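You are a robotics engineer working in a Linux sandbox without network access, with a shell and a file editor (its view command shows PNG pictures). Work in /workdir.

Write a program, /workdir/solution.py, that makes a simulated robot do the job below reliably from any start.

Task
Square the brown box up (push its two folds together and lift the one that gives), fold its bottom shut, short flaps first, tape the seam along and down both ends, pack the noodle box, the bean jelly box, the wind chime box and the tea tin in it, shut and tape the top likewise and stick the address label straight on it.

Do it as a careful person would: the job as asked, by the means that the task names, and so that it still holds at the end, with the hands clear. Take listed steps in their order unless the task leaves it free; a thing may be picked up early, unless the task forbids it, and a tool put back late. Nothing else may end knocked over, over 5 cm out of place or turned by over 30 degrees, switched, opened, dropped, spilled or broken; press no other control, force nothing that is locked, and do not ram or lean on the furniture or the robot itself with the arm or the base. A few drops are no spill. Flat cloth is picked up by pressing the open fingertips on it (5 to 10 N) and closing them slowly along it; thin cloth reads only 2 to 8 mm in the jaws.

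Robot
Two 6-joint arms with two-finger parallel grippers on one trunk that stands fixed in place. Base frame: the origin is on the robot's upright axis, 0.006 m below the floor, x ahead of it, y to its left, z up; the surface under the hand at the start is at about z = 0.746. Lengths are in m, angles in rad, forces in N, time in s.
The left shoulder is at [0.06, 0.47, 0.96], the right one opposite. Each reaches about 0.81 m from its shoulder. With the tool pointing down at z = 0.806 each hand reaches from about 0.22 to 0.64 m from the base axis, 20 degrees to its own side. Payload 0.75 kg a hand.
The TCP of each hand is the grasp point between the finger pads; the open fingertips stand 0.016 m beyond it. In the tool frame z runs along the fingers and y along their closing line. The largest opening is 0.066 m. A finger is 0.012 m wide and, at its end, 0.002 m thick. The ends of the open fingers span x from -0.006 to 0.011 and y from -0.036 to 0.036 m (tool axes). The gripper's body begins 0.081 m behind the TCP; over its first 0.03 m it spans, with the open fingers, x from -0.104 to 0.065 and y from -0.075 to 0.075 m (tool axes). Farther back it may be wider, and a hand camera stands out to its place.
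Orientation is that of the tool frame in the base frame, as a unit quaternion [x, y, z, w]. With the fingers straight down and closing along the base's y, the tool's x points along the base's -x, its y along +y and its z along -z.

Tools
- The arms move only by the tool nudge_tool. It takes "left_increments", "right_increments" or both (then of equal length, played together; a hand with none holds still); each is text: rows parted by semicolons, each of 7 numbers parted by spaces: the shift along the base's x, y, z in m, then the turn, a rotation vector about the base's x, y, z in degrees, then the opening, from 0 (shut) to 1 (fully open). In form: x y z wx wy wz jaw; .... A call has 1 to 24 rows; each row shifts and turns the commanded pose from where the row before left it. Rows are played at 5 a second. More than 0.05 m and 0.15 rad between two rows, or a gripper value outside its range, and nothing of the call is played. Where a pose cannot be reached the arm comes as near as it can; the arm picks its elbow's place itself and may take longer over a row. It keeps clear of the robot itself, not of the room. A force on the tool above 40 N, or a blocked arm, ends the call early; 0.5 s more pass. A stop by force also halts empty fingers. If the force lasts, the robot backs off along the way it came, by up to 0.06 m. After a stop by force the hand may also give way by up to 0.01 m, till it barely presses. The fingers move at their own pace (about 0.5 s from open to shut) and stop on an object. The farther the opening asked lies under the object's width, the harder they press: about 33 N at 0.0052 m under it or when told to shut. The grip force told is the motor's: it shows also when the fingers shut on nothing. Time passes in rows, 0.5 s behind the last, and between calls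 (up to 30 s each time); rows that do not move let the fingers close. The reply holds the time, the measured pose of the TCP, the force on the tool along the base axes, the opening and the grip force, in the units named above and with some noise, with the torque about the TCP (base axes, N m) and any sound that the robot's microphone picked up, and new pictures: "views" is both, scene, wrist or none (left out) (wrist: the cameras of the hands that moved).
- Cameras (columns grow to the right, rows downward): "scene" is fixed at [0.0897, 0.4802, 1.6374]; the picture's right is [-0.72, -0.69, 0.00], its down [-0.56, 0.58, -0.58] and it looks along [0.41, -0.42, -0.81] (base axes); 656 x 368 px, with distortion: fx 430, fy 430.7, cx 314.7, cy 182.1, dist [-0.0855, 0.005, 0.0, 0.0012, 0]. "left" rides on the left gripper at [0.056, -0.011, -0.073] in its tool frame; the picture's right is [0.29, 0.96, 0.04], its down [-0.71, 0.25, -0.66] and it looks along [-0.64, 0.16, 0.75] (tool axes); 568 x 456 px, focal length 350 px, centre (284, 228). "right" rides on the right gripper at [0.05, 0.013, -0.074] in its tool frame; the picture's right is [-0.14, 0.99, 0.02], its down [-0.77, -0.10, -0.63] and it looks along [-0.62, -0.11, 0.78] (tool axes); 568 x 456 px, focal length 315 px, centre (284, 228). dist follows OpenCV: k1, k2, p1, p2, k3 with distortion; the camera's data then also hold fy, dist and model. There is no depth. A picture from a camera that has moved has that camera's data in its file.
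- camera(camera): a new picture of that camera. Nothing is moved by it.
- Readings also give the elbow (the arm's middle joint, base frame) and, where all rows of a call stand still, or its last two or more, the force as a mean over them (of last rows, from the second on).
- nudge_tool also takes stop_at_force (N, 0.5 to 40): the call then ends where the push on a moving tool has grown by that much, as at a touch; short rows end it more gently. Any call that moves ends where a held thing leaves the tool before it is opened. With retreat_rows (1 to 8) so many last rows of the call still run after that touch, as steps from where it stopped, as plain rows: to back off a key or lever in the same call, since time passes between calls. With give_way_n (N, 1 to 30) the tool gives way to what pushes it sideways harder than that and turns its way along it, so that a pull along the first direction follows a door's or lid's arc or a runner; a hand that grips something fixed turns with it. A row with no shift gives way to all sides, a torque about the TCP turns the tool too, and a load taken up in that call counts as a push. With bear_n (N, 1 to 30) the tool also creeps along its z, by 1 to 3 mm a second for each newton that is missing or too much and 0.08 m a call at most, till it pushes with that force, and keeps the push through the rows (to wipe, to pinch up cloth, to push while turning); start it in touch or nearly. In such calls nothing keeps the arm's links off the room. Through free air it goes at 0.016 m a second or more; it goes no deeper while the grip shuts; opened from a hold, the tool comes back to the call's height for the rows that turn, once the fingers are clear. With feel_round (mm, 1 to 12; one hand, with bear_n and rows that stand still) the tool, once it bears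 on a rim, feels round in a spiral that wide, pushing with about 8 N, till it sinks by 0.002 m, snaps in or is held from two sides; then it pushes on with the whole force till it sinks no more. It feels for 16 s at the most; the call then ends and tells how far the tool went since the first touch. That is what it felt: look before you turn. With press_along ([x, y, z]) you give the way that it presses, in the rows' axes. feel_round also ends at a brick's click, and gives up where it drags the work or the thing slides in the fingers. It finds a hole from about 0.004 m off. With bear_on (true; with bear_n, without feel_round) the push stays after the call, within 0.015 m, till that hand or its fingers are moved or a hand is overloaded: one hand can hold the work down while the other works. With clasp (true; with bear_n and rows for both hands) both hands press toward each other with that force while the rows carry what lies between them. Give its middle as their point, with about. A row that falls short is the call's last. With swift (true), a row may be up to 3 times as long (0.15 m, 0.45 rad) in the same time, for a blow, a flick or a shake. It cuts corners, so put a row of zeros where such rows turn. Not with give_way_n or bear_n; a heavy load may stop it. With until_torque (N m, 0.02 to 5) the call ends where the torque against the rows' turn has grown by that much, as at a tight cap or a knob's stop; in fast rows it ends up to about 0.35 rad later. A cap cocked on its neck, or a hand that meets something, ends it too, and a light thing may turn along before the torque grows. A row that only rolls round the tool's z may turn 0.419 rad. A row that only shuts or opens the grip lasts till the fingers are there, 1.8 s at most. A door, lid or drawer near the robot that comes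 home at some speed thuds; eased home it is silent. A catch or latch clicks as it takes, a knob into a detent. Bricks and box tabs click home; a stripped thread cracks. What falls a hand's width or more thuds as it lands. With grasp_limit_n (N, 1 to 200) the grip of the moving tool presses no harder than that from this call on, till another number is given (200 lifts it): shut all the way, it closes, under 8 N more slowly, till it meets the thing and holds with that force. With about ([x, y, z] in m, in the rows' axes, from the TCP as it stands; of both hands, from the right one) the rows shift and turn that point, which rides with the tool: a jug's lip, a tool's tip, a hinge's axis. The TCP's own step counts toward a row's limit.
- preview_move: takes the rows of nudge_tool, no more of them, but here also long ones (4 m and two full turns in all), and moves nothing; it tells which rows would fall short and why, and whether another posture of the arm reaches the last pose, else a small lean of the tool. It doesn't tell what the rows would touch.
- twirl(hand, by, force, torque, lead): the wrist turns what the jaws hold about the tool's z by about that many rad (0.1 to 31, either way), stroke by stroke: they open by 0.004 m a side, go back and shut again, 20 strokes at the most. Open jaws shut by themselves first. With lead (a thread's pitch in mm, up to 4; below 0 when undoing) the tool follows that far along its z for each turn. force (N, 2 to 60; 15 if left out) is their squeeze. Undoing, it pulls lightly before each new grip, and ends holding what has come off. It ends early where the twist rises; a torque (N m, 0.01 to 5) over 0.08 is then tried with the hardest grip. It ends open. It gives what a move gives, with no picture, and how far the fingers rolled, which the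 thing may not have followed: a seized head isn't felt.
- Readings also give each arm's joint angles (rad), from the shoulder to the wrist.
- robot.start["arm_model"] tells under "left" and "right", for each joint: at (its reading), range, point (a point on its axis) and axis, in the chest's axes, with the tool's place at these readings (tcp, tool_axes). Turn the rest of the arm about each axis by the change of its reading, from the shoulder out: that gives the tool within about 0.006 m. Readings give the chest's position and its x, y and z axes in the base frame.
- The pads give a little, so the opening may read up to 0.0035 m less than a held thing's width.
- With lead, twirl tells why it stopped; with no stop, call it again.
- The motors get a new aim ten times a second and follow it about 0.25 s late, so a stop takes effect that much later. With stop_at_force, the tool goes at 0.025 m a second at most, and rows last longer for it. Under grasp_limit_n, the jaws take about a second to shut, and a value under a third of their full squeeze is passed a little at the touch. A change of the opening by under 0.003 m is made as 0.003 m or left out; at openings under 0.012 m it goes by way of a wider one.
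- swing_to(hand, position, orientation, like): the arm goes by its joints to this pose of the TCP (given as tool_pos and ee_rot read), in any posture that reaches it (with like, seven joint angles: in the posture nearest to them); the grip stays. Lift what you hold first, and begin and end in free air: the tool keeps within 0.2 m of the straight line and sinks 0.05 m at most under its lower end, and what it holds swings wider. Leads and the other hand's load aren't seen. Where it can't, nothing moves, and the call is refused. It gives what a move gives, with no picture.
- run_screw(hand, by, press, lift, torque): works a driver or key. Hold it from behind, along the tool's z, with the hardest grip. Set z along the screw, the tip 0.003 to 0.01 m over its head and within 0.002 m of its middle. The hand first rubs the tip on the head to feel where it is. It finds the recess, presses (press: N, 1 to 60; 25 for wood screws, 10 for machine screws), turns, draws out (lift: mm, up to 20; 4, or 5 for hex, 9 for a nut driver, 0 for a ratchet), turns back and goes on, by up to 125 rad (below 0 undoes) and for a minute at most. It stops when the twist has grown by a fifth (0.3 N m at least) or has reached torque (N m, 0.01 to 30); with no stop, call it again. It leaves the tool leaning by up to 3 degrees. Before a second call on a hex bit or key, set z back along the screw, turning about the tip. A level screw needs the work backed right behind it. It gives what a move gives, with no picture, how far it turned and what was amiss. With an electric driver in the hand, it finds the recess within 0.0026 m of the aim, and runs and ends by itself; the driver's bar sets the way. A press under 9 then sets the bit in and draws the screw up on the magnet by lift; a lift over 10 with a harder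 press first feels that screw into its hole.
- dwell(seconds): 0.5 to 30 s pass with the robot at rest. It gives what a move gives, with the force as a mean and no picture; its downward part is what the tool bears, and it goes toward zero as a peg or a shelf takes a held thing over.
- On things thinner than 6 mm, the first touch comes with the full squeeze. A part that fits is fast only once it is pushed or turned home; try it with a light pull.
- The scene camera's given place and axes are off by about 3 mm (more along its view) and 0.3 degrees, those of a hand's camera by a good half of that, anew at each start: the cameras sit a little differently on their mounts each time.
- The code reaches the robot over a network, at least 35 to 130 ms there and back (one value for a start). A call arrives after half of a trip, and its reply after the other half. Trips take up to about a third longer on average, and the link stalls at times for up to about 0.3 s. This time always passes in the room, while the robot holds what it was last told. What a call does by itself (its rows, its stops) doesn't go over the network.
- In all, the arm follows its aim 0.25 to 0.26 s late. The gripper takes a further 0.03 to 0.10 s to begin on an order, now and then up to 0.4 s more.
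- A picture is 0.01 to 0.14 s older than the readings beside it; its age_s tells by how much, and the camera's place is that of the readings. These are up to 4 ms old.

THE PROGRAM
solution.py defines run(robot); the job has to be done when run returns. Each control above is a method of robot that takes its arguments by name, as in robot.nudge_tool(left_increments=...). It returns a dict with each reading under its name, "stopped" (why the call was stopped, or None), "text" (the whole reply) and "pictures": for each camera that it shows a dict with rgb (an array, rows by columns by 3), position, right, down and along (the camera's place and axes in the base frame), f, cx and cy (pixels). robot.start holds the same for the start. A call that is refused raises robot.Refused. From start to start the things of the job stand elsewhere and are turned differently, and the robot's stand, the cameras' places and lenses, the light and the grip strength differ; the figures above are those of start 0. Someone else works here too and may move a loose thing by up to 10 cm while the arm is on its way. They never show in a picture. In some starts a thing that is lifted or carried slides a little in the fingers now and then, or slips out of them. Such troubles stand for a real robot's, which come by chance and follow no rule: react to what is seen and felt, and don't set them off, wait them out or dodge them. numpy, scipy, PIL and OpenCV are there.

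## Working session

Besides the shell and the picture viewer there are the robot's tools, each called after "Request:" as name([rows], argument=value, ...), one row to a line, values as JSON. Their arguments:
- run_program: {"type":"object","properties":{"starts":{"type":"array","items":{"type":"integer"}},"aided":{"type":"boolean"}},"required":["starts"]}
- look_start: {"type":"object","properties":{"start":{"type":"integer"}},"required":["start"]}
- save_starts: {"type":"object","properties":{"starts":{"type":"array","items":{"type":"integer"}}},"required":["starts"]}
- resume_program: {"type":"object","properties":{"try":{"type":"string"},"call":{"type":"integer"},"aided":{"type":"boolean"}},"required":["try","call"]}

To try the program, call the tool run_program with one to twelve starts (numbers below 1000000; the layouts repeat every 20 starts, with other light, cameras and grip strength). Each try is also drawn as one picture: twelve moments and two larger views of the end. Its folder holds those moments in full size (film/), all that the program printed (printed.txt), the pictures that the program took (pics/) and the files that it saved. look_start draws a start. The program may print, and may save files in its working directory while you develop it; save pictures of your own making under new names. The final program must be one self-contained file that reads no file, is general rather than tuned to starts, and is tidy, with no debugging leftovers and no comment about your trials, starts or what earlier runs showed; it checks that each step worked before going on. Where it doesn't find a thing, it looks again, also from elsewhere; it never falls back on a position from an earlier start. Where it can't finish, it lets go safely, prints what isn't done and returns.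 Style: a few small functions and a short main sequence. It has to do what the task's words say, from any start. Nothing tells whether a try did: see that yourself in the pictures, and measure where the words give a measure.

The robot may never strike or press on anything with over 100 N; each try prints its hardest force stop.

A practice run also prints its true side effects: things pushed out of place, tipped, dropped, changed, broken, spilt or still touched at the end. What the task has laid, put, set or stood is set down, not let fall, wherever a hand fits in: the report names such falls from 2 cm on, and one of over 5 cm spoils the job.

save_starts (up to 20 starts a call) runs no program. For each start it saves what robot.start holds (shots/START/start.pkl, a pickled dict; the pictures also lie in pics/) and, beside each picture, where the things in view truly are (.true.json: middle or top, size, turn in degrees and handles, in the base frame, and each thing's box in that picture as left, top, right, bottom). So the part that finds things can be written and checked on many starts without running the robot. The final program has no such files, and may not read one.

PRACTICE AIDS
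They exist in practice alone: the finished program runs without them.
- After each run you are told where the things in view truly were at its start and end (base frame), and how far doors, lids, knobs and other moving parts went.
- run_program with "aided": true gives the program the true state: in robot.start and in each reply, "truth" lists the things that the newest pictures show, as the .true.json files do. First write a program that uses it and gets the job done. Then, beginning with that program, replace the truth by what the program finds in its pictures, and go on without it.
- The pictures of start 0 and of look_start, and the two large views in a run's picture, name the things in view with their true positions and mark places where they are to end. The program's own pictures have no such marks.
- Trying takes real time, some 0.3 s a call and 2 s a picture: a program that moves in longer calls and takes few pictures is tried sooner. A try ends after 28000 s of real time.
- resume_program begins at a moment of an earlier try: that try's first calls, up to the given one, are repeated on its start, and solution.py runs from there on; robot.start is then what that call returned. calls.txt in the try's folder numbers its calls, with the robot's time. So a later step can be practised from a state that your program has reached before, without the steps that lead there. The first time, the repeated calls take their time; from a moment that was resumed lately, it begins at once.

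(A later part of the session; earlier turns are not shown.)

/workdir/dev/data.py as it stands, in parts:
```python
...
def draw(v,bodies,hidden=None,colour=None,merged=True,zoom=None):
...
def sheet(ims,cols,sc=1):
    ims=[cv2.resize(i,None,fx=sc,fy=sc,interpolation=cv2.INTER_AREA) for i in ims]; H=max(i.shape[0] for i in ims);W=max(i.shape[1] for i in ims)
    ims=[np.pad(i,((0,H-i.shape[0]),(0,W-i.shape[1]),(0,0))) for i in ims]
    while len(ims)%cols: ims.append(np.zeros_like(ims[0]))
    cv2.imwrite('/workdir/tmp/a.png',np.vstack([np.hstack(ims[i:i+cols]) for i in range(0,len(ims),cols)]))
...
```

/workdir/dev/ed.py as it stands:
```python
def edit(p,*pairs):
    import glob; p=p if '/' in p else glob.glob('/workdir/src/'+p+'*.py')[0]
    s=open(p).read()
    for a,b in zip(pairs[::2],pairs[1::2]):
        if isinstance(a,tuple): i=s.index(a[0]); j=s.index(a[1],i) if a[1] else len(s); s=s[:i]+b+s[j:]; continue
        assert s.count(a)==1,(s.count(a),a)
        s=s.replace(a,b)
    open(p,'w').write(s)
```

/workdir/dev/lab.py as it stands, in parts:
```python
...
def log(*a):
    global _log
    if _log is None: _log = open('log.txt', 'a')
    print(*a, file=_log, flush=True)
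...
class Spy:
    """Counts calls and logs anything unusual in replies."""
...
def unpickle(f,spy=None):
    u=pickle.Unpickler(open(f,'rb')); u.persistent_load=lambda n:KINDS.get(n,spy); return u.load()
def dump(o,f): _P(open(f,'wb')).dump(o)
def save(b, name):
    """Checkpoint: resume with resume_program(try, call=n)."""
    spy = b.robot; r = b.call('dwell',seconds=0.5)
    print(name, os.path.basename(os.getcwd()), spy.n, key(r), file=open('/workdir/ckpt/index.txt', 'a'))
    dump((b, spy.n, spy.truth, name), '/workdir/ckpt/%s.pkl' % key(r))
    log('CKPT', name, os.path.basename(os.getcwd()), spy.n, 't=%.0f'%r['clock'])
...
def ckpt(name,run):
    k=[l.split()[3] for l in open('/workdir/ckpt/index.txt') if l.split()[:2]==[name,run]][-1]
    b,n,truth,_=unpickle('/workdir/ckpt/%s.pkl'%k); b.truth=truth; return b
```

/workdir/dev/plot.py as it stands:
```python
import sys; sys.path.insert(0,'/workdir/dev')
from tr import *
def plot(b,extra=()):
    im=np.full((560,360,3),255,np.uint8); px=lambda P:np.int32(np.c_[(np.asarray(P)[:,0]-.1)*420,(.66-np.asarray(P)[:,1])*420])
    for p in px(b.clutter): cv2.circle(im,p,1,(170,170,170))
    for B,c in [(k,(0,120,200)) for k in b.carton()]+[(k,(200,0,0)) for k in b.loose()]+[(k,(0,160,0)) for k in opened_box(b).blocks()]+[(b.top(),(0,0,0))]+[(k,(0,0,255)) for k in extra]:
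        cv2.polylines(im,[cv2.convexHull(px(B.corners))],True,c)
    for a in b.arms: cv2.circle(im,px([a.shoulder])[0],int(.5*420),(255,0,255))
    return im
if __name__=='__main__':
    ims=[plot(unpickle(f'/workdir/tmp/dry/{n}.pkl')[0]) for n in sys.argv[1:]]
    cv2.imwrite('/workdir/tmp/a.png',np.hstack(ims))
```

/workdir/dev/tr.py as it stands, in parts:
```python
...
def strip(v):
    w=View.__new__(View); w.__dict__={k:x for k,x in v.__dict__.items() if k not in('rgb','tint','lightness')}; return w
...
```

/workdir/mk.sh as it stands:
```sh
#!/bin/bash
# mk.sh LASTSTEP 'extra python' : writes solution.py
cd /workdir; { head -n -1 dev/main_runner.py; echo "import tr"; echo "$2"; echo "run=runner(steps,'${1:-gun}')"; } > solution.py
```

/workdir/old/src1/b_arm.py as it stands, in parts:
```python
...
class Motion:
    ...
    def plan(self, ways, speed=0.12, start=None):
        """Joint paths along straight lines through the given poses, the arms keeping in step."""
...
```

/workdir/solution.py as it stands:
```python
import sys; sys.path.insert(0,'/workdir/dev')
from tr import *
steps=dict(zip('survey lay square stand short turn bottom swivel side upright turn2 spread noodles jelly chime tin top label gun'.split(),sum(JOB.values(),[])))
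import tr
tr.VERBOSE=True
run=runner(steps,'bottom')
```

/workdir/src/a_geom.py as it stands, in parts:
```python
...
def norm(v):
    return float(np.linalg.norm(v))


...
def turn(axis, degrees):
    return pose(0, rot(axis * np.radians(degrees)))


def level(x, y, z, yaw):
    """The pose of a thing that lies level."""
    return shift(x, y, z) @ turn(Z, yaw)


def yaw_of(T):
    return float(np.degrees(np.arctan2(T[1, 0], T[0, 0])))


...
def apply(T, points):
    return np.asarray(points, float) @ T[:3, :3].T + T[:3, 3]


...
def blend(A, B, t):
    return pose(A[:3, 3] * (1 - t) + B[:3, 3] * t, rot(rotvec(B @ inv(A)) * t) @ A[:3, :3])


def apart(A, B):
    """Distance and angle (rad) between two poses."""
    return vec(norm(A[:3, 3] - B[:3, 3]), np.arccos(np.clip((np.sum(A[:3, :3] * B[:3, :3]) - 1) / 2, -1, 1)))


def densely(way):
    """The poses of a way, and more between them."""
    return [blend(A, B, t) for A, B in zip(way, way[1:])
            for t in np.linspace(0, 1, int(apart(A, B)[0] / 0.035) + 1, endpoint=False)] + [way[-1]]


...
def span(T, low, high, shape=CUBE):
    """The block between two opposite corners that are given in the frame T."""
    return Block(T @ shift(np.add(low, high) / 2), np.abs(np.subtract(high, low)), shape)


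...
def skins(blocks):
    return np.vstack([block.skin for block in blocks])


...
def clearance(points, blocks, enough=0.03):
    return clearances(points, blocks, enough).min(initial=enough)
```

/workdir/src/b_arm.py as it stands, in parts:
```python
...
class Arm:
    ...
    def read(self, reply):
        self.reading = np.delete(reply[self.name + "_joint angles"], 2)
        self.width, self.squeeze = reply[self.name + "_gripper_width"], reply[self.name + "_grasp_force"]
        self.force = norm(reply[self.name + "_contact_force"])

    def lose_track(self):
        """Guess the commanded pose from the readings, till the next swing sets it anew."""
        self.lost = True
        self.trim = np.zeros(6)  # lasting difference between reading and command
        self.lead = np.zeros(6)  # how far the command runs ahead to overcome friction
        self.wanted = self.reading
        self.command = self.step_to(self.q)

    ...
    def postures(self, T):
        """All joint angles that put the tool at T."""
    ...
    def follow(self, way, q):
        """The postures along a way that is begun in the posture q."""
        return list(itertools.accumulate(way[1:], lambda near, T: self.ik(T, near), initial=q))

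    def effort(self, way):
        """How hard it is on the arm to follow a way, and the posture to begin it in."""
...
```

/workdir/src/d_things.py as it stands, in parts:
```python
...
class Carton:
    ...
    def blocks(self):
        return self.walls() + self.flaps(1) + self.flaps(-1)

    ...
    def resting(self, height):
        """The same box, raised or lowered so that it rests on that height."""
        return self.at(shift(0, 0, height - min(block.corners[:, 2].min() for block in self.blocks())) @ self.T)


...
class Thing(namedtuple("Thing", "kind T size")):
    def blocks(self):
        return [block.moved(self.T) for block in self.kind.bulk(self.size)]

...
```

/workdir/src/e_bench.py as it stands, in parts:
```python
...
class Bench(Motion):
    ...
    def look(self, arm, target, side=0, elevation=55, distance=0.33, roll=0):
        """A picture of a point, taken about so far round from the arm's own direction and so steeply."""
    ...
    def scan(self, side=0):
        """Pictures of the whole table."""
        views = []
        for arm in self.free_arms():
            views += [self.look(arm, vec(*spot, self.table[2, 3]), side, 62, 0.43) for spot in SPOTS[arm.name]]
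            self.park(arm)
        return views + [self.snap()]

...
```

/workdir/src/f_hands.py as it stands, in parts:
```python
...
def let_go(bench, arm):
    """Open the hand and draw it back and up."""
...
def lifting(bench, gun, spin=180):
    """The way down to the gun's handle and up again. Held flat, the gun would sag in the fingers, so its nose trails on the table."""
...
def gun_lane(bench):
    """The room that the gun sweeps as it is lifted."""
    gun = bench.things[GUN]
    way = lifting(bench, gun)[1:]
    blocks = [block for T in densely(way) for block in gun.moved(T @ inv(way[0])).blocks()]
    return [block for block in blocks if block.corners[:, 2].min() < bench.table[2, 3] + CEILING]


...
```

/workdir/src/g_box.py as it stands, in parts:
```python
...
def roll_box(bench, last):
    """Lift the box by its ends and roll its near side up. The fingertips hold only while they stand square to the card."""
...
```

```bash
cd /workdir && cat dev/dry_more.py | cut -c1-240; python3 dev/plot.py 122_swivel 130_swivel 144_swivel 126_survey 152_survey; cat > tmp/lay.py <<'EOF'
import sys; sys.path.insert(0,'/workdir/dev')
from data import *
S={int(l.split()[1].split('start')[1])%20:l.split()[1] for l in open('/workdir/ckpt/index.txt') if l.startswith('survey')}
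for s in range(20):
    b=ckpt('survey',S[s]); L=b.things[LABEL].T; f=lambda T:(T[:2,3]*100).round().astype(int)
    print(s,'edge %.2f %3.0f'%(b.table[0,3],yaw_of(b.table)),'label',f(L),f(inv(b.table)@L),'%.0f'%yaw_of(inv(b.table)@L),'gun',f(inv(b.table)@b.things[GUN].T),'%.0f'%yaw_of(inv(b.table)@b.things[GUN].T),'far goods',[round(min(norm((b.things[k].T[:3,3]-a.shoulder)[:2]) for a in b.arms),2) for k in GOODS])
EOF
python3 tmp/lay.py
```

```text
_hd=lab.hold_down
def hd(b,T):
    try: _hd(b,T)
    except Trouble as e:
        if 'level' not in str(e): raise
lab.hold_down=hd
lab.check_gun=lambda b,**k:None

_play=Motion.play; NEAR={}
def play(m,paths,**k):
    if any(a.busy for a in m.arms) or len(paths)==2 or norm(m.left.aim[:3,3]-m.right.aim[:3,3])<.35:
        n=max(map(len,paths.values()))
        for i in range(0,n,2):
            ql,qr=(paths[a][min(i,len(paths[a])-1)] if a in paths else a.goal for a in m.arms)
            g=clearance(m.left.hand_points(m.left.fk(ql),m.left.opening),m.right.blocks(qr))
            if g<NEAR.get('g',.018): NEAR.update(g=g,at='>'.join(x.name+':%d'%x.lineno for x in traceback.extract_stack() if '/src/' in x.filename and 'b_arm' not in x.filename)+' %d/%d'%(i,n))
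    _play(m,paths,**k)
    if NEAR: OUT.append('HANDS %.0f %s'%(NEAR['g']*1e3,NEAR['at'])); NEAR.clear()
if os.environ.get("HANDS"): Motion.play=play
if os.environ.get('NP'): Arm.pressing=lambda a,T,*k:T
lab.is_taped=lambda b:b.find_box()
if os.environ.get('TAB'):
    _ch=Arm.choose
    def ch(a,way_of,blocks,touched=(),br=(),**R):
        p=_ch(a,way_of,blocks,touched,br,**R); key=os.environ['TAB']
        if key in R and p.cost>float(os.environ.get('MIN',1)):
            for v in R[key]:
                q=_ch(a,way_of,blocks,touched,br,**{**R,key:[v]})
                if q.q is None: print(v,'inf'); continue
                P=hand_skin(round(q.opening,3)); P=P[P[:,2]<-.03]
                print(v,'%.2f'%q.cost,tr.short(q.choice),'strain',np.round([min(map(a.strain,a.postures(T))) for T in q.way],1),'gap',[int(1e3*clearance(a.hand_points(T,q.opening),blocks)) for T in q.way],'touch',[int(1e3*clearance(apply(T,
        return p
    Arm.choose=ch
lab.label_error=lambda b,place,slope:(b.look(b.right,place[:3,3],15,60,.3),BASE)[1]

_ft=lab.find_tube
lab.find_tube=lambda b,g,c:_ft(b,g,{85:88}.get(c,c))
_ap=lab.apart
def ap(A,B):
    r=_ap(A,B)
    if sys._getframe(1).f_code.co_name=='length': return vec(.39 if 'first_length' in sys._getframe(2).f_locals else .4,0)
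    return r
lab.feel_table=lambda b,a:b.table[2,3]
lab.apart=ap
_rt=lab.run_tape
def cg(b,from_left=False):
    if from_left: raise tr.Done
lab.check_gun=cg
def rt(b):
    with suppress(tr.Done): _rt(b)
    b.swing(b.right,held_out(b.right.goal,-.6)); lab.hold_beside_seam(b)
lab.run_tape=rt
tr.save=lambda b,n:None
if os.environ.get('WHERE'):
    _re=Bench.reach
    def re_(b,arm,plan):
        if plan.cost>.7 and plan.q is not None:
            P=np.array([arm.hand_points(T,plan.opening) for T in plan.way]); best=min(((k.gaps(np.vstack(P)).min(),k.gaps(np.vstack(P)).argmin(),t) for t in b.things.values() for k in t.blocks()),key=lambda v:v[0])
            i,j=np.unravel_index(best[1],P.shape[:2]); OUT.append(f"{best[2].kind.name[:7]} at {apply(inv(best[2].T),P[i,j]).round(3)} tool {apply(inv(plan.way[i]),P[i,j]).round(3)} spot {b.work_spot.round(3)}")
        _re(b,arm,plan)
    Bench.reach=re_
lab.check_pinch=lambda arms:None
def made_up(b,seed):
    g=np.random.default_rng(seed); U=g.uniform; T=b.table; C=b.clutter[np.abs(apply(inv(T),b.clutter)[:,1])>.43]; C=C[np.abs(apply(inv(T),C)[:,0]-.23)<.2]
    def ok(bl,others):
        P=skins(bl); Q=apply(inv(T),P)
        return Q[:,0].min()>.004 and Q[:,0].max()<.47 and clearance(P,others)>.012 and clearance(C,[k._replace(size=k.size+Z) for k in bl])>0
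    while True:
        W=T@level(U(.13,.205),U(-.11,.04) if U()<.85 else U(0,.09),0,U(-20,24)-90); box=lying_carton(*W[:3,3],yaw_of(W),2); things={}
        if not ok(box.blocks(),[]): continue
        by=(inv(T)@W)[1,3]; left=lambda:(U(.03,.36),U(.13,.52),U(0,180)); right=lambda:(U(.045,.09) if U()<.75 else U(.09,.2),U(-.345,-.18),U(0,180)); swap=U()<.15
        for k,gen in((GUN,lambda:(U(.18,.31),U(-.46,-.31),U(-25,54))),(LABEL,lambda:(U(.285,.38),U(.165,.35),U(-116,-69))),(NOODLES,(lambda:(U(.12,.19),by+U(.22,.32),U(-15,20))) if U()<.7 else left),
                     (JELLY,left),(CHIME,right if swap else left),(TIN,left if swap else right)):
            for _ in range(60):
                x,y,w=gen(); t=b.things[k]._replace(T=T@level(x,y,0,w))
                if ok(t.blocks(),[k._replace(size=k.size+(Z if abs(k.T[2,2])>.9 else 0)) for k in box.blocks()+[k for o in things.values() for k in o.blocks()]]): things[k]=t; break
            else: break
        else: break
    b.box=box; b.things={k:things[k] for k in b.things}; b.clutter=np.vstack([C,b.clutter[np.abs(apply(inv(T),b.clutter)[:,0]-.235)>.245]])
0 edge 0.26  -2 label [61 30] [33 32] -90 gun [ 23 -32] 7 far goods [0.42, 0.45, 0.4, 0.36]
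1 edge 0.31   5 label [63 30] [34 25] -90 gun [ 22 -41] 42 far goods [0.45, 0.45, 0.29, 0.43]
2 edge 0.26  -7 label [61 18] [31 26] -94 gun [ 29 -38] -22 far goods [0.48, 0.37, 0.6, 0.3]
3 edge 0.32  -5 label [64 15] [31 21] -103 gun [ 29 -35] 35 far goods [0.53, 0.46, 0.34, 0.56]
4 edge 0.29  -5 label [65 29] [33 35] -90 gun [ 23 -31] 41 far goods [0.46, 0.47, 0.32, 0.34]
5 edge 0.24  -3 label [56 25] [31 28] -117 gun [ 28 -34] 53 far goods [0.44, 0.44, 0.3, 0.26]
6 edge 0.22  -2 label [57 18] [34 19] -98 gun [ 30 -46] 24 far goods [0.45, 0.36, 0.45, 0.26]
7 edge 0.22  -2 label [56 23] [34 25] -90 gun [ 23 -40] -1 far goods [0.4, 0.44, 0.23, 0.25]
8 edge 0.32  -1 label [65 29] [33 30] -92 gun [ 27 -40] 18 far goods [0.47, 0.37, 0.51, 0.48]
9 edge 0.30   5 label [59 33] [32 28] -88 gun [ 25 -40] 36 far goods [0.44, 0.32, 0.42, 0.45]
10 edge 0.30  -5 label [66 24] [33 30] -94 gun [ 18 -36] 13 far goods [0.5, 0.52, 0.4, 0.31]
11 edge 0.25   5 label [51 38] [29 34] -101 gun [ 25 -40] 49 far goods [0.43, 0.3, 0.3, 0.36]
12 edge 0.27  -6 label [64 10] [36 17] -70 gun [ 29 -39] 41 far goods [0.47, 0.62, 0.5, 0.3]
13 edge 0.26   1 label [59 26] [34 25] -76 gun [ 23 -38] -21 far goods [0.44, 0.34, 0.34, 0.31]
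14 edge 0.36   4 label [68 25] [33 20] -104 gun [ 26 -37] 46 far goods [0.53, 0.42, 0.58, 0.44]
15 edge 0.22   1 label [55 34] [34 33] -90 gun [ 22 -31] 33 far goods [0.27, 0.36, 0.44, 0.36]
16 edge 0.33   1 label [71 21] [38 20] -75 gun [ 26 -35] -20 far goods [0.52, 0.38, 0.52, 0.35]
17 edge 0.27  -5 label [62 21] [33 26] -92 gun [ 31 -41] 34 far goods [0.54, 0.7, 0.34, 0.42]
18 edge 0.30  -1 label [64 27] [34 28] -90 gun [ 23 -38] 27 far goods [0.48, 0.41, 0.34, 0.44]
19 edge 0.24   5 label [55 30] [33 25] -90 gun [ 21 -41] 18 far goods [0.43, 0.17, 0.32, 0.32]
```

View /workdir/tmp/a.png

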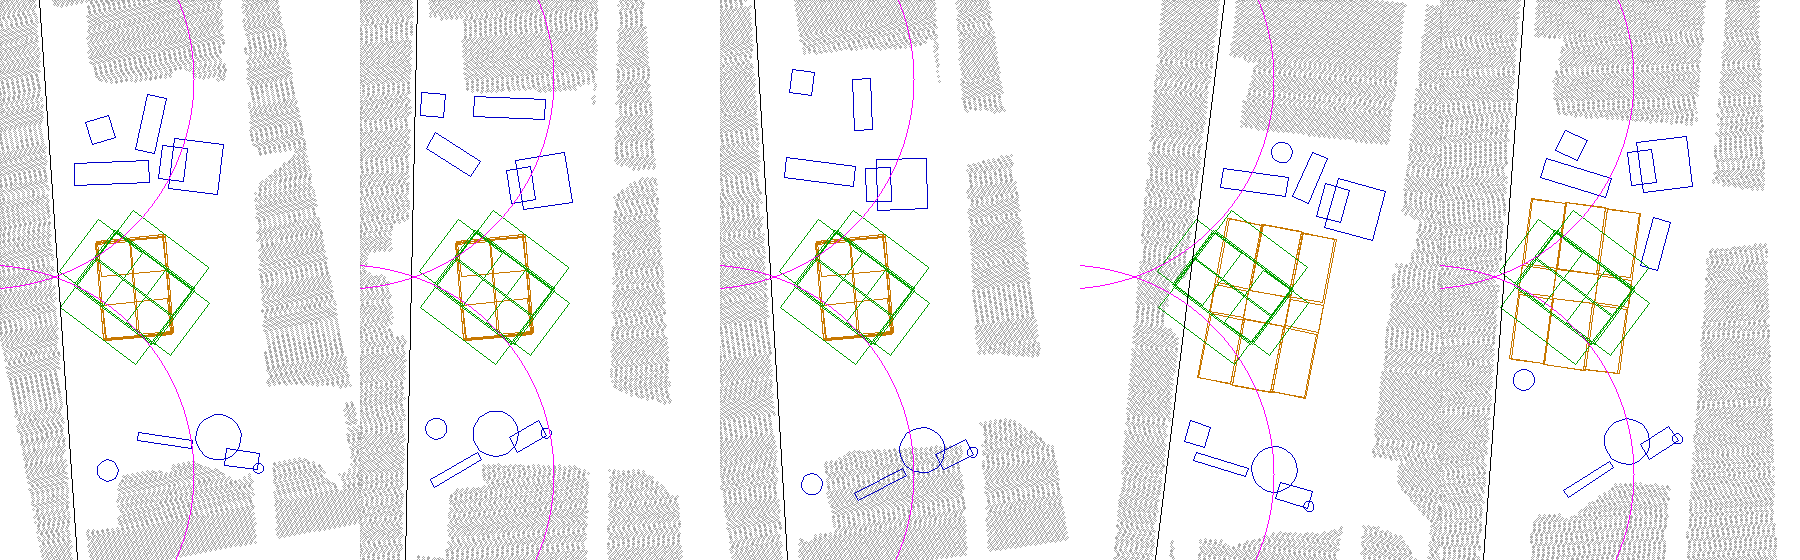

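```bash
cd /workdir && cat > tmp/e3.py <<'EOF'
import sys; sys.path.insert(0,'/workdir/dev')
from ed import edit
edit('e','if plan.cost > 2:','if plan.cost > 3:')
edit('g','''    x, y = bench.work_spot
    roll_box(bench, bench.box.at(level(max(x + 0.04, 0.47), y, 0, ACROSS) @ turn(X, -90)).resting(bench.table[2, 3]))
''','''    def room_for_left_hand(place):
        return clearance(span(place, (-0.28, -0.03, 0.05), (-0.19, 0.055, 0.1)).skin, bench.things[LABEL].blocks(), 0.006)

    x, y = bench.work_spot
    place = max((level(max(x + 0.04, 0.47), y, bench.table[2, 3], ACROSS + yaw) for yaw in range(0, 24, 4)), key=room_for_left_hand)
    roll_box(bench, bench.box.at(place @ turn(X, -90)).resting(bench.table[2, 3]))
''')
edit('f',('def gun_lane','def too_far'),'''def gun_lane(bench):
    """The points that the gun passes through as it is lifted."""
    gun = bench.things[GUN]
    way = lifting(bench, gun)[1:]
    return np.vstack([apply(T @ inv(way[0]), skins(gun.blocks())) for T in densely(way)])


''',
'''        room = min(clearance(own.skin, others, 0.014), clearance(bench.clutter, [own._replace(size=own.size + Z)], 0.01) + 0.004)
''','''        column = own._replace(size=own.size + Z)
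        room = min(clearance(own.skin, others, 0.014), clearance(bench.clutter, [column], 0.01) + 0.004)
''',
'''                - 3 * clearance(lane, [own], 0.014) - 3 * clearance(points, [own], 0.025))''',
'''                - 3 * clearance(lane, [own], 0.014) - clearance(lane[::5], [column], 0.014) - 3 * clearance(points, [own], 0.025))''',
'skins(gun_lane(bench))','gun_lane(bench)[::2]')
edit('h','skins(gun_lane(bench))','gun_lane(bench)')
EOF
python3 tmp/e3.py; ./mk.sh gun 'tr.VERBOSE=True'; export OMP_NUM_THREADS=1 OPENBLAS_NUM_THREADS=1; (python3 dev/dry.py swivel:turn2 122 130 6 > tmp/d0.txt 2>&1 & python3 dev/dry.py swivel:turn2 144 126 5 > tmp/d1.txt 2>&1; wait); cut -c1-700 tmp/d0.txt tmp/d1.txt
```

```text
122 t=335 cpu=15 edge 0.24 | [upright] | plan left 1.45 open=0.04 spin=1 lean=40 alon=0 (card 5@1 strain 0.78@10/11 d=0.558 q=[0.4 0.8 1.  0.8 1.8 0.2]; gap 2@0)
130 t=296 cpu=14 edge 0.22 | plan left 1.79 open=0.04 spin=1 lean=40 alon=0 (card 5@1 strain 0.78@10/11 d=0.559 q=[0.4 0.8 1.  0.8 1.8 0.2]; gap 0@9) | FAIL [upright] the right wrist would flip @set_upright>take_by_flaps>advance>move
6 t=370 cpu=21 [upright] | plan left 0.72 open=0.04 spin=1 lean=40 alon=0 (card 5@1 strain 0.78@10/11 d=0.558 q=[0.4 0.8 1.  0.8 1.8 0.2]; gap 7@0)
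144 t=306 cpu=15 edge 0.22 | [side] | gun home [ 53. -19.] -20 | plan right 0.87 open=0.056 slan=75 (card 30@0 strain 0.99@15/17 d=0.563 q=[ 0.2  1.2  1.  -1.7 -1.7  1.3]; gap 11@15) | plan left 2.00 open=0.04 spin=1 lean=40 alon=0 (card 5@1 strain 0.77@10/11 d=0.558 q=[0.4 0.8 1.  0.8 1.8 0.2]; gap -1@0) | FAIL [upright] the right wrist would flip @set_upright>take_by_flaps>advance>move
126 t=367 cpu=30 edge 0.36 | [lay] | plan left 2.48 open=0.0486 spin=0 pitc=0 roll=-12 alon=-0.033  (card 30@0 strain 1.17@1/5 d=0.587 q=[ 0.4  1.1  0.7 -0.   1.1  1.6]; gap 1@1)
5 t=343 cpu=20 [upright] | plan left 0.82 open=0.04 spin=1 lean=40 alon=0 (card 5@1 strain 0.80@10/11 d=0.560 q=[0.4 0.8 1.  0.8 1.8 0.2]; gap 7@9)
```

```bash
cd /workdir && export OMP_NUM_THREADS=1 OPENBLAS_NUM_THREADS=1; WHERE=1 TAB=lean MIN=0 python3 dev/dry.py +upright:upright -v 130 144 2>&1 | cut -c1-330
```

```text
40 1.79 open=0.04 spin=1 lean=40 alon=0 strain [0.  0.  0.  0.  0.  0.  0.  0.1 0.5 0.5 0.8] gap [1, 30, 30, 30, 30, 30, 30, 30, 15, 0, 30] touch [30, 30, 30, 30, 30, 30, 30, 30, 30, 30, 30]
35 2.59 open=0.04 spin=1 lean=35 alon=0 strain [0.  0.  0.  0.  0.  0.  0.  0.  0.2 0.2 0.6] gap [-4, 28, 30, 30, 30, 30, 30, 30, 17, 2, 30] touch [30, 30, 30, 30, 30, 30, 30, 30, 30, 30, 30]
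30 4.15 open=0.04 spin=1 lean=30 alon=0 strain [0.1 0.  0.  0.  0.  0.  0.  0.  0.  0.  0.4] gap [-9, 17, 30, 30, 30, 30, 30, 30, 20, 5, 30] touch [30, 30, 30, 30, 30, 30, 30, 30, 30, 30, 30]
25 7.45 open=0.04 spin=1 lean=25 alon=0 strain [0.1 0.  0.  0.  0.  0.  0.  0.  0.  0.  0.2] gap [-18, 9, 30, 30, 30, 30, 30, 30, 22, 7, 30] touch [30, 30, 30, 30, 30, 30, 30, 30, 30, 30, 30]
40 1.79 open=0.04 spin=1 lean=40 alon=0 strain [0.  0.  0.  0.  0.  0.  0.  0.1 0.5 0.5 0.8] gap [1, 30, 30, 30, 30, 30, 30, 30, 15, 0, 30] touch [30, 30, 30, 30, 30, 30, 30, 30, 30, 30, 30]
35 2.59 open=0.04 spin=1 lean=35 alon=0 strain [0.  0.  0.  0.  0.  0.  0.  0.  0.2 0.2 0.6] gap [-4, 28, 30, 30, 30, 30, 30, 30, 17, 2, 30] touch [30, 30, 30, 30, 30, 30, 30, 30, 30, 30, 30]
30 4.15 open=0.04 spin=1 lean=30 alon=0 strain [0.1 0.  0.  0.  0.  0.  0.  0.  0.  0.  0.4] gap [-9, 17, 30, 30, 30, 30, 30, 30, 20, 5, 30] touch [30, 30, 30, 30, 30, 30, 30, 30, 30, 30, 30]
25 7.45 open=0.04 spin=1 lean=25 alon=0 strain [0.1 0.  0.  0.  0.  0.  0.  0.  0.  0.  0.2] gap [-18, 9, 30, 30, 30, 30, 30, 30, 22, 7, 30] touch [30, 30, 30, 30, 30, 30, 30, 30, 30, 30, 30]
40 0.85 open=0.04 spin=-1 lean=40 alon=0 strain [-0.   0.   1.  -0.  -0.  -0.  -0.   0.   0.2  0.2  0.5] gap [30, 30, 30, 30, 30, 30, 30, 30, 30, 30, 30] touch [30, 30, 30, 30, 30, 30, 30, 30, 30, 30, 30]
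35 1.29 open=0.04 spin=-1 lean=35 alon=0 strain [-0.  -0.   1.2  0.3 -0.  -0.  -0.  -0.  -0.  -0.   0.3] gap [30, 30, 30, 30, 30, 30, 30, 30, 30, 30, 30] touch [30, 30, 30, 30, 30, 30, 30, 30, 30, 30, 30]
30 0.56 open=0.04 spin=-1 lean=30 alon=0 strain [-0.  -0.   0.9  0.8 -0.  -0.  -0.  -0.  -0.  -0.   0.1] gap [30, 30, 30, 30, 30, 30, 30, 30, 30, 30, 30] touch [30, 30, 30, 30, 30, 30, 30, 30, 30, 30, 30]
25 1.73 open=0.04 spin=-1 lean=25 alon=0 strain [-0.  -0.   0.4  1.3 -0.  -0.  -0.  -0.  -0.  -0.  -0. ] gap [30, 30, 30, 30, 30, 30, 30, 30, 30, 30, 30] touch [30, 30, 30, 30, 30, 30, 30, 30, 30, 30, 30]
40 0.85 open=0.04 spin=-1 lean=40 alon=0 strain [-0.   0.   1.  -0.  -0.  -0.  -0.   0.   0.2  0.2  0.5] gap [30, 30, 30, 30, 30, 30, 30, 30, 30, 30, 30] touch [30, 30, 30, 30, 30, 30, 30, 30, 30, 30, 30]
35 1.29 open=0.04 spin=-1 lean=35 alon=0 strain [-0.  -0.   1.2  0.3 -0.  -0.  -0.  -0.  -0.  -0.   0.3] gap [30, 30, 30, 30, 30, 30, 30, 30, 30, 30, 30] touch [30, 30, 30, 30, 30, 30, 30, 30, 30, 30, 30]
30 0.56 open=0.04 spin=-1 lean=30 alon=0 strain [-0.  -0.   0.9  0.8 -0.  -0.  -0.  -0.  -0.  -0.   0.1] gap [30, 30, 30, 30, 30, 30, 30, 30, 30, 30, 30] touch [30, 30, 30, 30, 30, 30, 30, 30, 30, 30, 30]
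25 1.73 open=0.04 spin=-1 lean=25 alon=0 strain [-0.  -0.   0.4  1.3 -0.  -0.  -0.  -0.  -0.  -0.  -0. ] gap [30, 30, 30, 30, 30, 30, 30, 30, 30, 30, 30] touch [30, 30, 30, 30, 30, 30, 30, 30, 30, 30, 30]
40 1.79 open=0.04 spin=1 lean=40 alon=0 strain [0.  0.  0.  0.  0.  0.  0.  0.1 0.5 0.5 0.8] gap [1, 30, 30, 30, 30, 30, 30, 30, 15, 0, 30] touch [30, 30, 30, 30, 30, 30, 30, 30, 30, 30, 30]
35 2.59 open=0.04 spin=1 lean=35 alon=0 strain [0.  0.  0.  0.  0.  0.  0.  0.  0.2 0.2 0.6] gap [-4, 28, 30, 30, 30, 30, 30, 30, 17, 2, 30] touch [30, 30, 30, 30, 30, 30, 30, 30, 30, 30, 30]
30 4.15 open=0.04 spin=1 lean=30 alon=0 strain [0.1 0.  0.  0.  0.  0.  0.  0.  0.  0.  0.4] gap [-9, 17, 30, 30, 30, 30, 30, 30, 20, 5, 30] touch [30, 30, 30, 30, 30, 30, 30, 30, 30, 30, 30]
25 7.45 open=0.04 spin=1 lean=25 alon=0 strain [0.1 0.  0.  0.  0.  0.  0.  0.  0.  0.  0.2] gap [-18, 9, 30, 30, 30, 30, 30, 30, 22, 7, 30] touch [30, 30, 30, 30, 30, 30, 30, 30, 30, 30, 30]
40 0.85 open=0.04 spin=-1 lean=40 alon=0 strain [-0.   0.   1.  -0.  -0.  -0.  -0.   0.   0.2  0.2  0.5] gap [30, 30, 30, 30, 30, 30, 30, 30, 30, 30, 30] touch [30, 30, 30, 30, 30, 30, 30, 30, 30, 30, 30]
35 1.29 open=0.04 spin=-1 lean=35 alon=0 strain [-0.  -0.   1.2  0.3 -0.  -0.  -0.  -0.  -0.  -0.   0.3] gap [30, 30, 30, 30, 30, 30, 30, 30, 30, 30, 30] touch [30, 30, 30, 30, 30, 30, 30, 30, 30, 30, 30]
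30 0.56 open=0.04 spin=-1 lean=30 alon=0 strain [-0.  -0.   0.9  0.8 -0.  -0.  -0.  -0.  -0.  -0.   0.1] gap [30, 30, 30, 30, 30, 30, 30, 30, 30, 30, 30] touch [30, 30, 30, 30, 30, 30, 30, 30, 30, 30, 30]
25 1.73 open=0.04 spin=-1 lean=25 alon=0 strain [-0.  -0.   0.4  1.3 -0.  -0.  -0.  -0.  -0.  -0.  -0. ] gap [30, 30, 30, 30, 30, 30, 30, 30, 30, 30, 30] touch [30, 30, 30, 30, 30, 30, 30, 30, 30, 30, 30]
130 t=17 cpu=2 edge 0.22 | address at [-0.    -0.016  0.076] tool [-0.02   0.075 -0.072] spot [ 0.42  -0.025] | plan left 1.79 open=0.04 spin=1 lean=40 alon=0 (card 5@1 strain 0.78@10/11 d=0.559 q=[0.4 0.8 1.  0.8 1.8 0.2]; gap 0@9) | plan right 0.60 open=0.04 spin=-1 lean=30 alon=0 (card 15@1 strain 0.89@2/11 d=0.301 q=[ 0.8  0
40 2.00 open=0.04 spin=1 lean=40 alon=0 strain [0.  0.  0.  0.  0.  0.  0.  0.  0.5 0.5 0.8] gap [0, 30, 30, 30, 30, 30, 30, 30, 15, 0, 30] touch [30, 30, 30, 30, 30, 30, 30, 30, 30, 30, 30]
35 4.29 open=0.04 spin=1 lean=35 alon=0 strain [0.  0.  0.  0.  0.  0.  0.  0.  0.2 0.3 0.6] gap [-9, 23, 30, 30, 30, 30, 30, 30, 17, 2, 30] touch [30, 30, 30, 30, 30, 30, 30, 30, 30, 30, 30]
30 5.75 open=0.04 spin=1 lean=30 alon=0 strain [0.1 0.  0.  0.  0.  0.  0.  0.  0.  0.  0.4] gap [-14, 12, 30, 30, 30, 30, 30, 30, 20, 5, 30] touch [30, 30, 30, 30, 30, 30, 30, 30, 30, 30, 30]
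25 8.74 open=0.04 spin=1 lean=25 alon=0 strain [0.1 0.  0.  0.  0.  0.  0.  0.  0.  0.  0.2] gap [-20, 9, 30, 30, 30, 30, 30, 30, 22, 7, 30] touch [30, 30, 30, 30, 30, 30, 30, 30, 30, 30, 30]
40 2.00 open=0.04 spin=1 lean=40 alon=0 strain [0.  0.  0.  0.  0.  0.  0.  0.  0.5 0.5 0.8] gap [0, 30, 30, 30, 30, 30, 30, 30, 15, 0, 30] touch [30, 30, 30, 30, 30, 30, 30, 30, 30, 30, 30]
35 4.29 open=0.04 spin=1 lean=35 alon=0 strain [0.  0.  0.  0.  0.  0.  0.  0.  0.2 0.3 0.6] gap [-9, 23, 30, 30, 30, 30, 30, 30, 17, 2, 30] touch [30, 30, 30, 30, 30, 30, 30, 30, 30, 30, 30]
30 5.75 open=0.04 spin=1 lean=30 alon=0 strain [0.1 0.  0.  0.  0.  0.  0.  0.  0.  0.  0.4] gap [-14, 12, 30, 30, 30, 30, 30, 30, 20, 5, 30] touch [30, 30, 30, 30, 30, 30, 30, 30, 30, 30, 30]
25 8.74 open=0.04 spin=1 lean=25 alon=0 strain [0.1 0.  0.  0.  0.  0.  0.  0.  0.  0.  0.2] gap [-20, 9, 30, 30, 30, 30, 30, 30, 22, 7, 30] touch [30, 30, 30, 30, 30, 30, 30, 30, 30, 30, 30]
40 1.04 open=0.04 spin=-1 lean=40 alon=0 strain [-0.  -0.   1.1 -0.  -0.  -0.  -0.  -0.   0.2  0.2  0.4] gap [30, 30, 30, 30, 30, 30, 30, 30, 30, 22, 30] touch [30, 30, 30, 30, 30, 30, 30, 30, 30, 30, 30]
35 1.29 open=0.04 spin=-1 lean=35 alon=0 strain [-0.  -0.   1.2  0.4 -0.  -0.  -0.  -0.  -0.  -0.   0.2] gap [30, 30, 30, 30, 30, 30, 30, 30, 30, 24, 30] touch [30, 30, 30, 30, 30, 30, 30, 30, 30, 30, 30]
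30 0.57 open=0.04 spin=-1 lean=30 alon=0 strain [-0.  -0.   0.8  0.9 -0.  -0.  -0.  -0.  -0.  -0.   0. ] gap [30, 30, 30, 30, 30, 30, 30, 30, 30, 27, 30] touch [30, 30, 30, 30, 30, 30, 30, 30, 30, 30, 30]
25 1.99 open=0.04 spin=-1 lean=25 alon=0 strain [-0.  -0.   0.3  1.4 -0.  -0.  -0.  -0.  -0.  -0.  -0. ] gap [30, 30, 30, 30, 30, 30, 30, 30, 30, 29, 30] touch [30, 30, 30, 30, 30, 30, 30, 30, 30, 30, 30]
40 1.04 open=0.04 spin=-1 lean=40 alon=0 strain [-0.  -0.   1.1 -0.  -0.  -0.  -0.  -0.   0.2  0.2  0.4] gap [30, 30, 30, 30, 30, 30, 30, 30, 30, 30, 30] touch [30, 30, 30, 30, 30, 30, 30, 30, 30, 30, 30]
35 1.29 open=0.04 spin=-1 lean=35 alon=0 strain [-0.  -0.   1.2  0.4 -0.  -0.  -0.  -0.  -0.  -0.   0.2] gap [30, 30, 30, 30, 30, 30, 30, 30, 30, 30, 30] touch [30, 30, 30, 30, 30, 30, 30, 30, 30, 30, 30]
30 0.57 open=0.04 spin=-1 lean=30 alon=0 strain [-0.  -0.   0.8  0.9 -0.  -0.  -0.  -0.  -0.  -0.   0. ] gap [30, 30, 30, 30, 30, 30, 30, 30, 30, 30, 30] touch [30, 30, 30, 30, 30, 30, 30, 30, 30, 30, 30]
25 1.99 open=0.04 spin=-1 lean=25 alon=0 strain [-0.  -0.   0.3  1.4 -0.  -0.  -0.  -0.  -0.  -0.  -0. ] gap [30, 30, 30, 30, 30, 30, 30, 30, 30, 30, 30] touch [30, 30, 30, 30, 30, 30, 30, 30, 30, 30, 30]
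40 2.00 open=0.04 spin=1 lean=40 alon=0 strain [0.  0.  0.  0.  0.  0.  0.  0.  0.5 0.5 0.8] gap [0, 30, 30, 30, 30, 30, 30, 30, 15, 0, 30] touch [30, 30, 30, 30, 30, 30, 30, 30, 30, 30, 30]
35 4.29 open=0.04 spin=1 lean=35 alon=0 strain [0.  0.  0.  0.  0.  0.  0.  0.  0.2 0.3 0.6] gap [-9, 23, 30, 30, 30, 30, 30, 30, 17, 2, 30] touch [30, 30, 30, 30, 30, 30, 30, 30, 30, 30, 30]
30 5.75 open=0.04 spin=1 lean=30 alon=0 strain [0.1 0.  0.  0.  0.  0.  0.  0.  0.  0.  0.4] gap [-14, 12, 30, 30, 30, 30, 30, 30, 20, 5, 30] touch [30, 30, 30, 30, 30, 30, 30, 30, 30, 30, 30]
25 8.74 open=0.04 spin=1 lean=25 alon=0 strain [0.1 0.  0.  0.  0.  0.  0.  0.  0.  0.  0.2] gap [-20, 9, 30, 30, 30, 30, 30, 30, 22, 7, 30] touch [30, 30, 30, 30, 30, 30, 30, 30, 30, 30, 30]
40 1.04 open=0.04 spin=-1 lean=40 alon=0 strain [-0.  -0.   1.1 -0.  -0.  -0.  -0.  -0.   0.2  0.2  0.4] gap [30, 30, 30, 30, 30, 30, 30, 30, 30, 22, 30] touch [30, 30, 30, 30, 30, 30, 30, 30, 30, 30, 30]
35 1.29 open=0.04 spin=-1 lean=35 alon=0 strain [-0.  -0.   1.2  0.4 -0.  -0.  -0.  -0.  -0.  -0.   0.2] gap [30, 30, 30, 30, 30, 30, 30, 30, 30, 24, 30] touch [30, 30, 30, 30, 30, 30, 30, 30, 30, 30, 30]
30 0.57 open=0.04 spin=-1 lean=30 alon=0 strain [-0.  -0.   0.8  0.9 -0.  -0.  -0.  -0.  -0.  -0.   0. ] gap [30, 30, 30, 30, 30, 30, 30, 30, 30, 27, 30] touch [30, 30, 30, 30, 30, 30, 30, 30, 30, 30, 30]
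25 1.99 open=0.04 spin=-1 lean=25 alon=0 strain [-0.  -0.   0.3  1.4 -0.  -0.  -0.  -0.  -0.  -0.  -0. ] gap [30, 30, 30, 30, 30, 30, 30, 30, 30, 29, 30] touch [30, 30, 30, 30, 30, 30, 30, 30, 30, 30, 30]
144 t=17 cpu=2 edge 0.22 | address at [-0.002 -0.011  0.076] tool [-0.02   0.075 -0.072] spot [ 0.42  -0.025] | plan left 2.00 open=0.04 spin=1 lean=40 alon=0 (card 5@1 strain 0.77@10/11 d=0.558 q=[0.4 0.8 1.  0.8 1.8 0.2]; gap -1@0) | plan right 0.61 open=0.04 spin=-1 lean=30 alon=0 (card 15@1 strain 0.90@3/11 d=0.331 q=[ 0.6  
```

```bash
cd /workdir && cat > tmp/e4.py <<'EOF'
import sys; sys.path.insert(0,'/workdir/dev')
from ed import edit
edit('b',('    def effort(self, way):','    def exits'),'''    def effort(self, way):
        """How hard it is on the arm to follow a way, and the posture to begin it in."""
        options = [(np.inf, None)]
        for q in self.postures(way[0]):
            with suppress(Trouble):
                path = self.follow(way, q)
                legs = list(zip(np.abs(np.diff(path, axis=0))[:, 3:].max(1), path, way, way[1:]))
                if all(twist < 1.2 + 1.5 * apart(A, B)[1] for twist, _, A, B in legs):
                    path += [self.ik(blend(A, B, 0.5), near) for twist, near, A, B in legs if twist > 0.7]
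                    options.append((0.7 * max(map(self.strain, path)) ** 3 + 0.08 * norm((q - self.goal) * LEVER), q))
        return min(options, key=lambda option: option[0])

''')
edit('g','lean=(40, 35, 30, 25), along=[0])','lean=(40, 35, 30, 25, 45, 50), along=[0])')
EOF
python3 tmp/e4.py; export OMP_NUM_THREADS=1 OPENBLAS_NUM_THREADS=1; python3 dev/dry.py +upright:turn2 122 130 144 6 5 2>&1 | cut -c1-420
```

```text
122 t=66 cpu=2 edge 0.24 | [upright] | plan left 1.45 open=0.04 spin=1 lean=40 alon=0 (card 5@1 strain 0.78@10/11 d=0.558 q=[0.4 0.8 1.  0.8 1.8 0.2]; gap 2@0)
130 t=66 cpu=2 edge 0.22 | [upright] | plan left 1.79 open=0.04 spin=1 lean=40 alon=0 (card 5@1 strain 0.78@10/11 d=0.559 q=[0.4 0.8 1.  0.8 1.8 0.2]; gap 0@9)
144 t=67 cpu=2 edge 0.22 | [upright] | plan left 2.00 open=0.04 spin=1 lean=40 alon=0 (card 5@1 strain 0.77@10/11 d=0.558 q=[0.4 0.8 1.  0.8 1.8 0.2]; gap -1@0)
6 t=66 cpu=1 [upright] | plan left 0.72 open=0.04 spin=1 lean=40 alon=0 (card 5@1 strain 0.78@10/11 d=0.558 q=[0.4 0.8 1.  0.8 1.8 0.2]; gap 7@0)
5 t=65 cpu=1 [upright] | plan left 0.82 open=0.04 spin=1 lean=40 alon=0 (card 5@1 strain 0.80@10/11 d=0.560 q=[0.4 0.8 1.  0.8 1.8 0.2]; gap 7@9)
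```

```bash
cd /workdir && cat > tmp/e5.py <<'EOF'
import sys; sys.path.insert(0,'/workdir/dev')
from ed import edit
edit('g','''    place = max((level(max(x + 0.04, 0.47), y, bench.table[2, 3], ACROSS + yaw) for yaw in range(0, 24, 4)), key=room_for_left_hand)
    roll_box(bench, bench.box.at(place @ turn(X, -90)).resting(bench.table[2, 3]))
''','''    places = [level(max(x + 0.04, 0.47), y - 0.006 * k, bench.table[2, 3], ACROSS + 4 * k) for k in range(6)]
    roll_box(bench, bench.box.at(max(places, key=room_for_left_hand) @ turn(X, -90)).resting(bench.table[2, 3]))
''','''    upright.upper[SHORT] = -66
''','''    upright.T[1, 3], upright.upper[SHORT] = bench.box.T[1, 3], -66
''')
EOF
python3 tmp/e5.py; cat dev/main_runner.py; cat > solution.py <<'EOF'
import sys; sys.path.insert(0,'/workdir/dev')
from tr import *
@guard
def run(robot):
    spy=Spy(robot); b,spy.n,spy.truth,name=unpickle('/workdir/ckpt/615.2_1.3368_1.2180_7.3370.pkl',spy); spy.n=336
    for a in b.arms: a.read(robot.start); a.lose_track()
    b.gun_place=b.things[GUN]
    let_go(b,b.right); V=b.scan(); t=spy.truth['red tape gun']; log(t)
    W=[b.look(b.right,vec(*t['centre']),s,58,.3) for s in(-25,25,50,0,-50,10)]
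    dump(([strip(v) for v in V],[strip(v) for v in W],b,spy.truth),'flipped.pkl'); save(b,'shut1')
EOF
```

```text
import sys; sys.path.insert(0,'/workdir/dev')
from tr import *
steps=dict(zip('survey lay square stand short turn bottom swivel side upright turn2 spread noodles jelly chime tin top label gun'.split(),sum(JOB.values(),[])))
run=runner(steps,'label')
```

Request:
resume_program(try="172_start62", call=336, aided=true)

```text
start 62: the program ran to its end; ended at 728 s after 41 calls; force stops 0; side effects: gift box back bottom is still touched; gift box front bottom is still touched; picture: runs/173_start62/film.png
truly, at the start (base frame, m): brown box middle [0.487, -0.015, 0.735], turned -111.0 degrees; noodle box middle [0.429, 0.162, 0.75], turned -95.0 degrees; brown box inside top [0.446, 0.001, 0.817], turned -111.0 degrees; bean jelly box middle [0.382, 0.294, 0.749], turned 29.0 degrees; wind chime box middle [0.638, 0.335, 0.762], turned 141.0 degrees; tea tin middle [0.292, -0.268, 0.768], turned -104.0 degrees; address label middle [0.606, 0.189, 0.808], turned -100.0 degrees; brown box back bottom flap middle [0.345, -0.132, 0.745], turned to 0.0 degrees (shut 90.0, open 0.0); brown box back wall middle [0.431, -0.164, 0.745], turned to 178.0 degrees (shut 90.0, open 0.0); brown box front bottom flap middle [0.402, 0.017, 0.735], turned to 0.0 degrees (shut 90.0, open 0.0); brown box right wall middle [0.418, -0.197, 0.738], turned to 2.0 degrees (shut 90.0, open 0.0); brown box left bottom flap middle [0.418, 0.049, 0.742], turned to 0.0 degrees (shut 90.0, open 0.0); brown box left wall middle [0.5, 0.018, 0.742], turned to 2.0 degrees (shut 90.0, open 0.0); brown box back top flap middle [0.516, -0.197, 0.745], turned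 to 0.0 degrees (shut 90.0, open 0.0); brown box right top flap middle [0.5, -0.228, 0.738], turned to -0.0 degrees (shut 90.0, open 0.0); brown box front top flap middle [0.573, -0.047, 0.735], turned to 0.0 degrees (shut 90.0, open 0.0)
truly, at the end (base frame, m): brown box middle [0.395, -0.107, 0.865], turned -29.0 degrees; noodle box middle [0.494, 0.267, 0.75], turned 173.0 degrees; brown box inside top [0.435, -0.035, 0.909], turned -29.0 degrees; bean jelly box middle [0.382, 0.294, 0.749], turned 29.0 degrees; wind chime box middle [0.638, 0.335, 0.762], turned 141.0 degrees; tea tin middle [0.36, -0.481, 0.768], turned -50.0 degrees; address label middle [0.606, 0.189, 0.808], turned -100.0 degrees; brown box left bottom flap middle [0.366, 0.005, 0.911], turned to 90.0 degrees (shut 90.0, open 0.0); brown box back bottom flap middle [0.449, 0.004, 0.915], turned to 90.3 degrees (shut 90.0, open 0.0); brown box front bottom flap middle [0.415, -0.071, 0.915], turned to 90.3 degrees (shut 90.0, open 0.0); brown box right bottom flap middle [0.498, -0.071, 0.912], turned to 90.0 degrees (shut 90.0, open 0.0); brown box right wall middle [0.534, -0.089, 0.865], turned to 92.3 degrees (shut 90.0, open 0.0); brown box front top flap middle [0.396, -0.106, 0.773], turned to 0.6 degrees (shut 90.0, open 0.0); brown box right top flap middle [0.534, -0.089, 0.777], turned to 1.2 degrees (shut 90.0, open 0.0); red tape gun middle [0.697, -0.142, 0.762], turned 96.0 degrees; box leaflet middle [0.838, -0.161, 0.866], turned -90.0 degrees
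truly, parts that move: brown box back bottom flap turns from 90 (shut) to 0 (open) degrees: 0 at the start, 0 to 90.3 on the way, 90.3 at the end; brown box back wall turns from 90 (shut) to 0 (open) degrees: 178 at the start, 87.7 to 178 on the way, 87.7 at the end; brown box front bottom flap turns from 90 (shut) to 0 (open) degrees: 0 at the start, 0 to 90.3 on the way, 90.3 at the end; brown box right wall turns from 90 (shut) to 0 (open) degrees: 2 at the start, 2 to 92.3 on the way, 92.3 at the end; brown box left bottom flap turns from 90 (shut) to 0 (open) degrees: 0 at the start, 0 to 90 on the way, 90 at the end; brown box left wall turns from 90 (shut) to 0 (open) degrees: 2 at the start, 2 to 92.3 on the way, 92.3 at the end; brown box back top flap turns from 90 (shut) to 0 (open) degrees: 0 at the start, 0 to 0 on the way, 0 at the end; brown box right top flap turns from 90 (shut) to 0 (open) degrees: -0 at the start, -0 to 1.2 on the way, 1.2 at the end
```

```bash
cd /workdir && cat runs/173_start62/log.txt | cut -c1-400; cat > tmp/v.py <<'EOF'
import sys; sys.path.insert(0,'/workdir/dev')
from data import *
V,W,b,T=unpickle('/workdir/runs/173_start62/flipped.pkl')
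sheet([draw(v,[]) for v in W[:4]]+[np.uint8(np.dstack([RED(v),ORANGE(v),0*RED(v)])[...,::-1]*255) for v in W[:4]],4,.65)
EOF
python3 tmp/v.py
```

```text
  # 338 heard: thud
{'name': 'red tape gun', 'centre': [0.697, -0.142, 0.762], 'size': [0.307, 0.125, 0.058], 'yaw': 96.0, 'tilt': 0, 'foot_top_z': [0.733, 0.791], 'handles': [[0.724, -0.233, 0.762]]}
CKPT shut1 173_start62 377 t=728Traceback (most recent call last):
  File "/workdir/tmp/v.py", line 4, in <module>
    sheet([draw(v,[]) for v in W[:4]]+[np.uint8(np.dstack([RED(v),ORANGE(v),0*RED(v)])[...,::-1]*255) for v in W[:4]],4,.65)
           ~~~~^^^^^^
  File "/workdir/dev/data.py", line 18, in draw
    w,n=outline_points(v,bodies,h,merged); P=v.project(w@np.vstack(bodies))
        ~~~~~~~~~~~~~~^^^^^^^^^^^^^^^^^^^
  File "/workdir/src/c_view.py", line 183, in outline_points
    pixels = view.project(np.vstack(bodies))
                          ~~~~~~~~~^^^^^^^^
    return _nx.concatenate(arrs, 0, dtype=dtype, casting=casting)
           ~~~~~~~~~~~~~~~^^^^^^^^^^^^^^^^^^^^^^^^^^^^^^^^^^^^^^^
ValueError: need at least one array to concatenate
```

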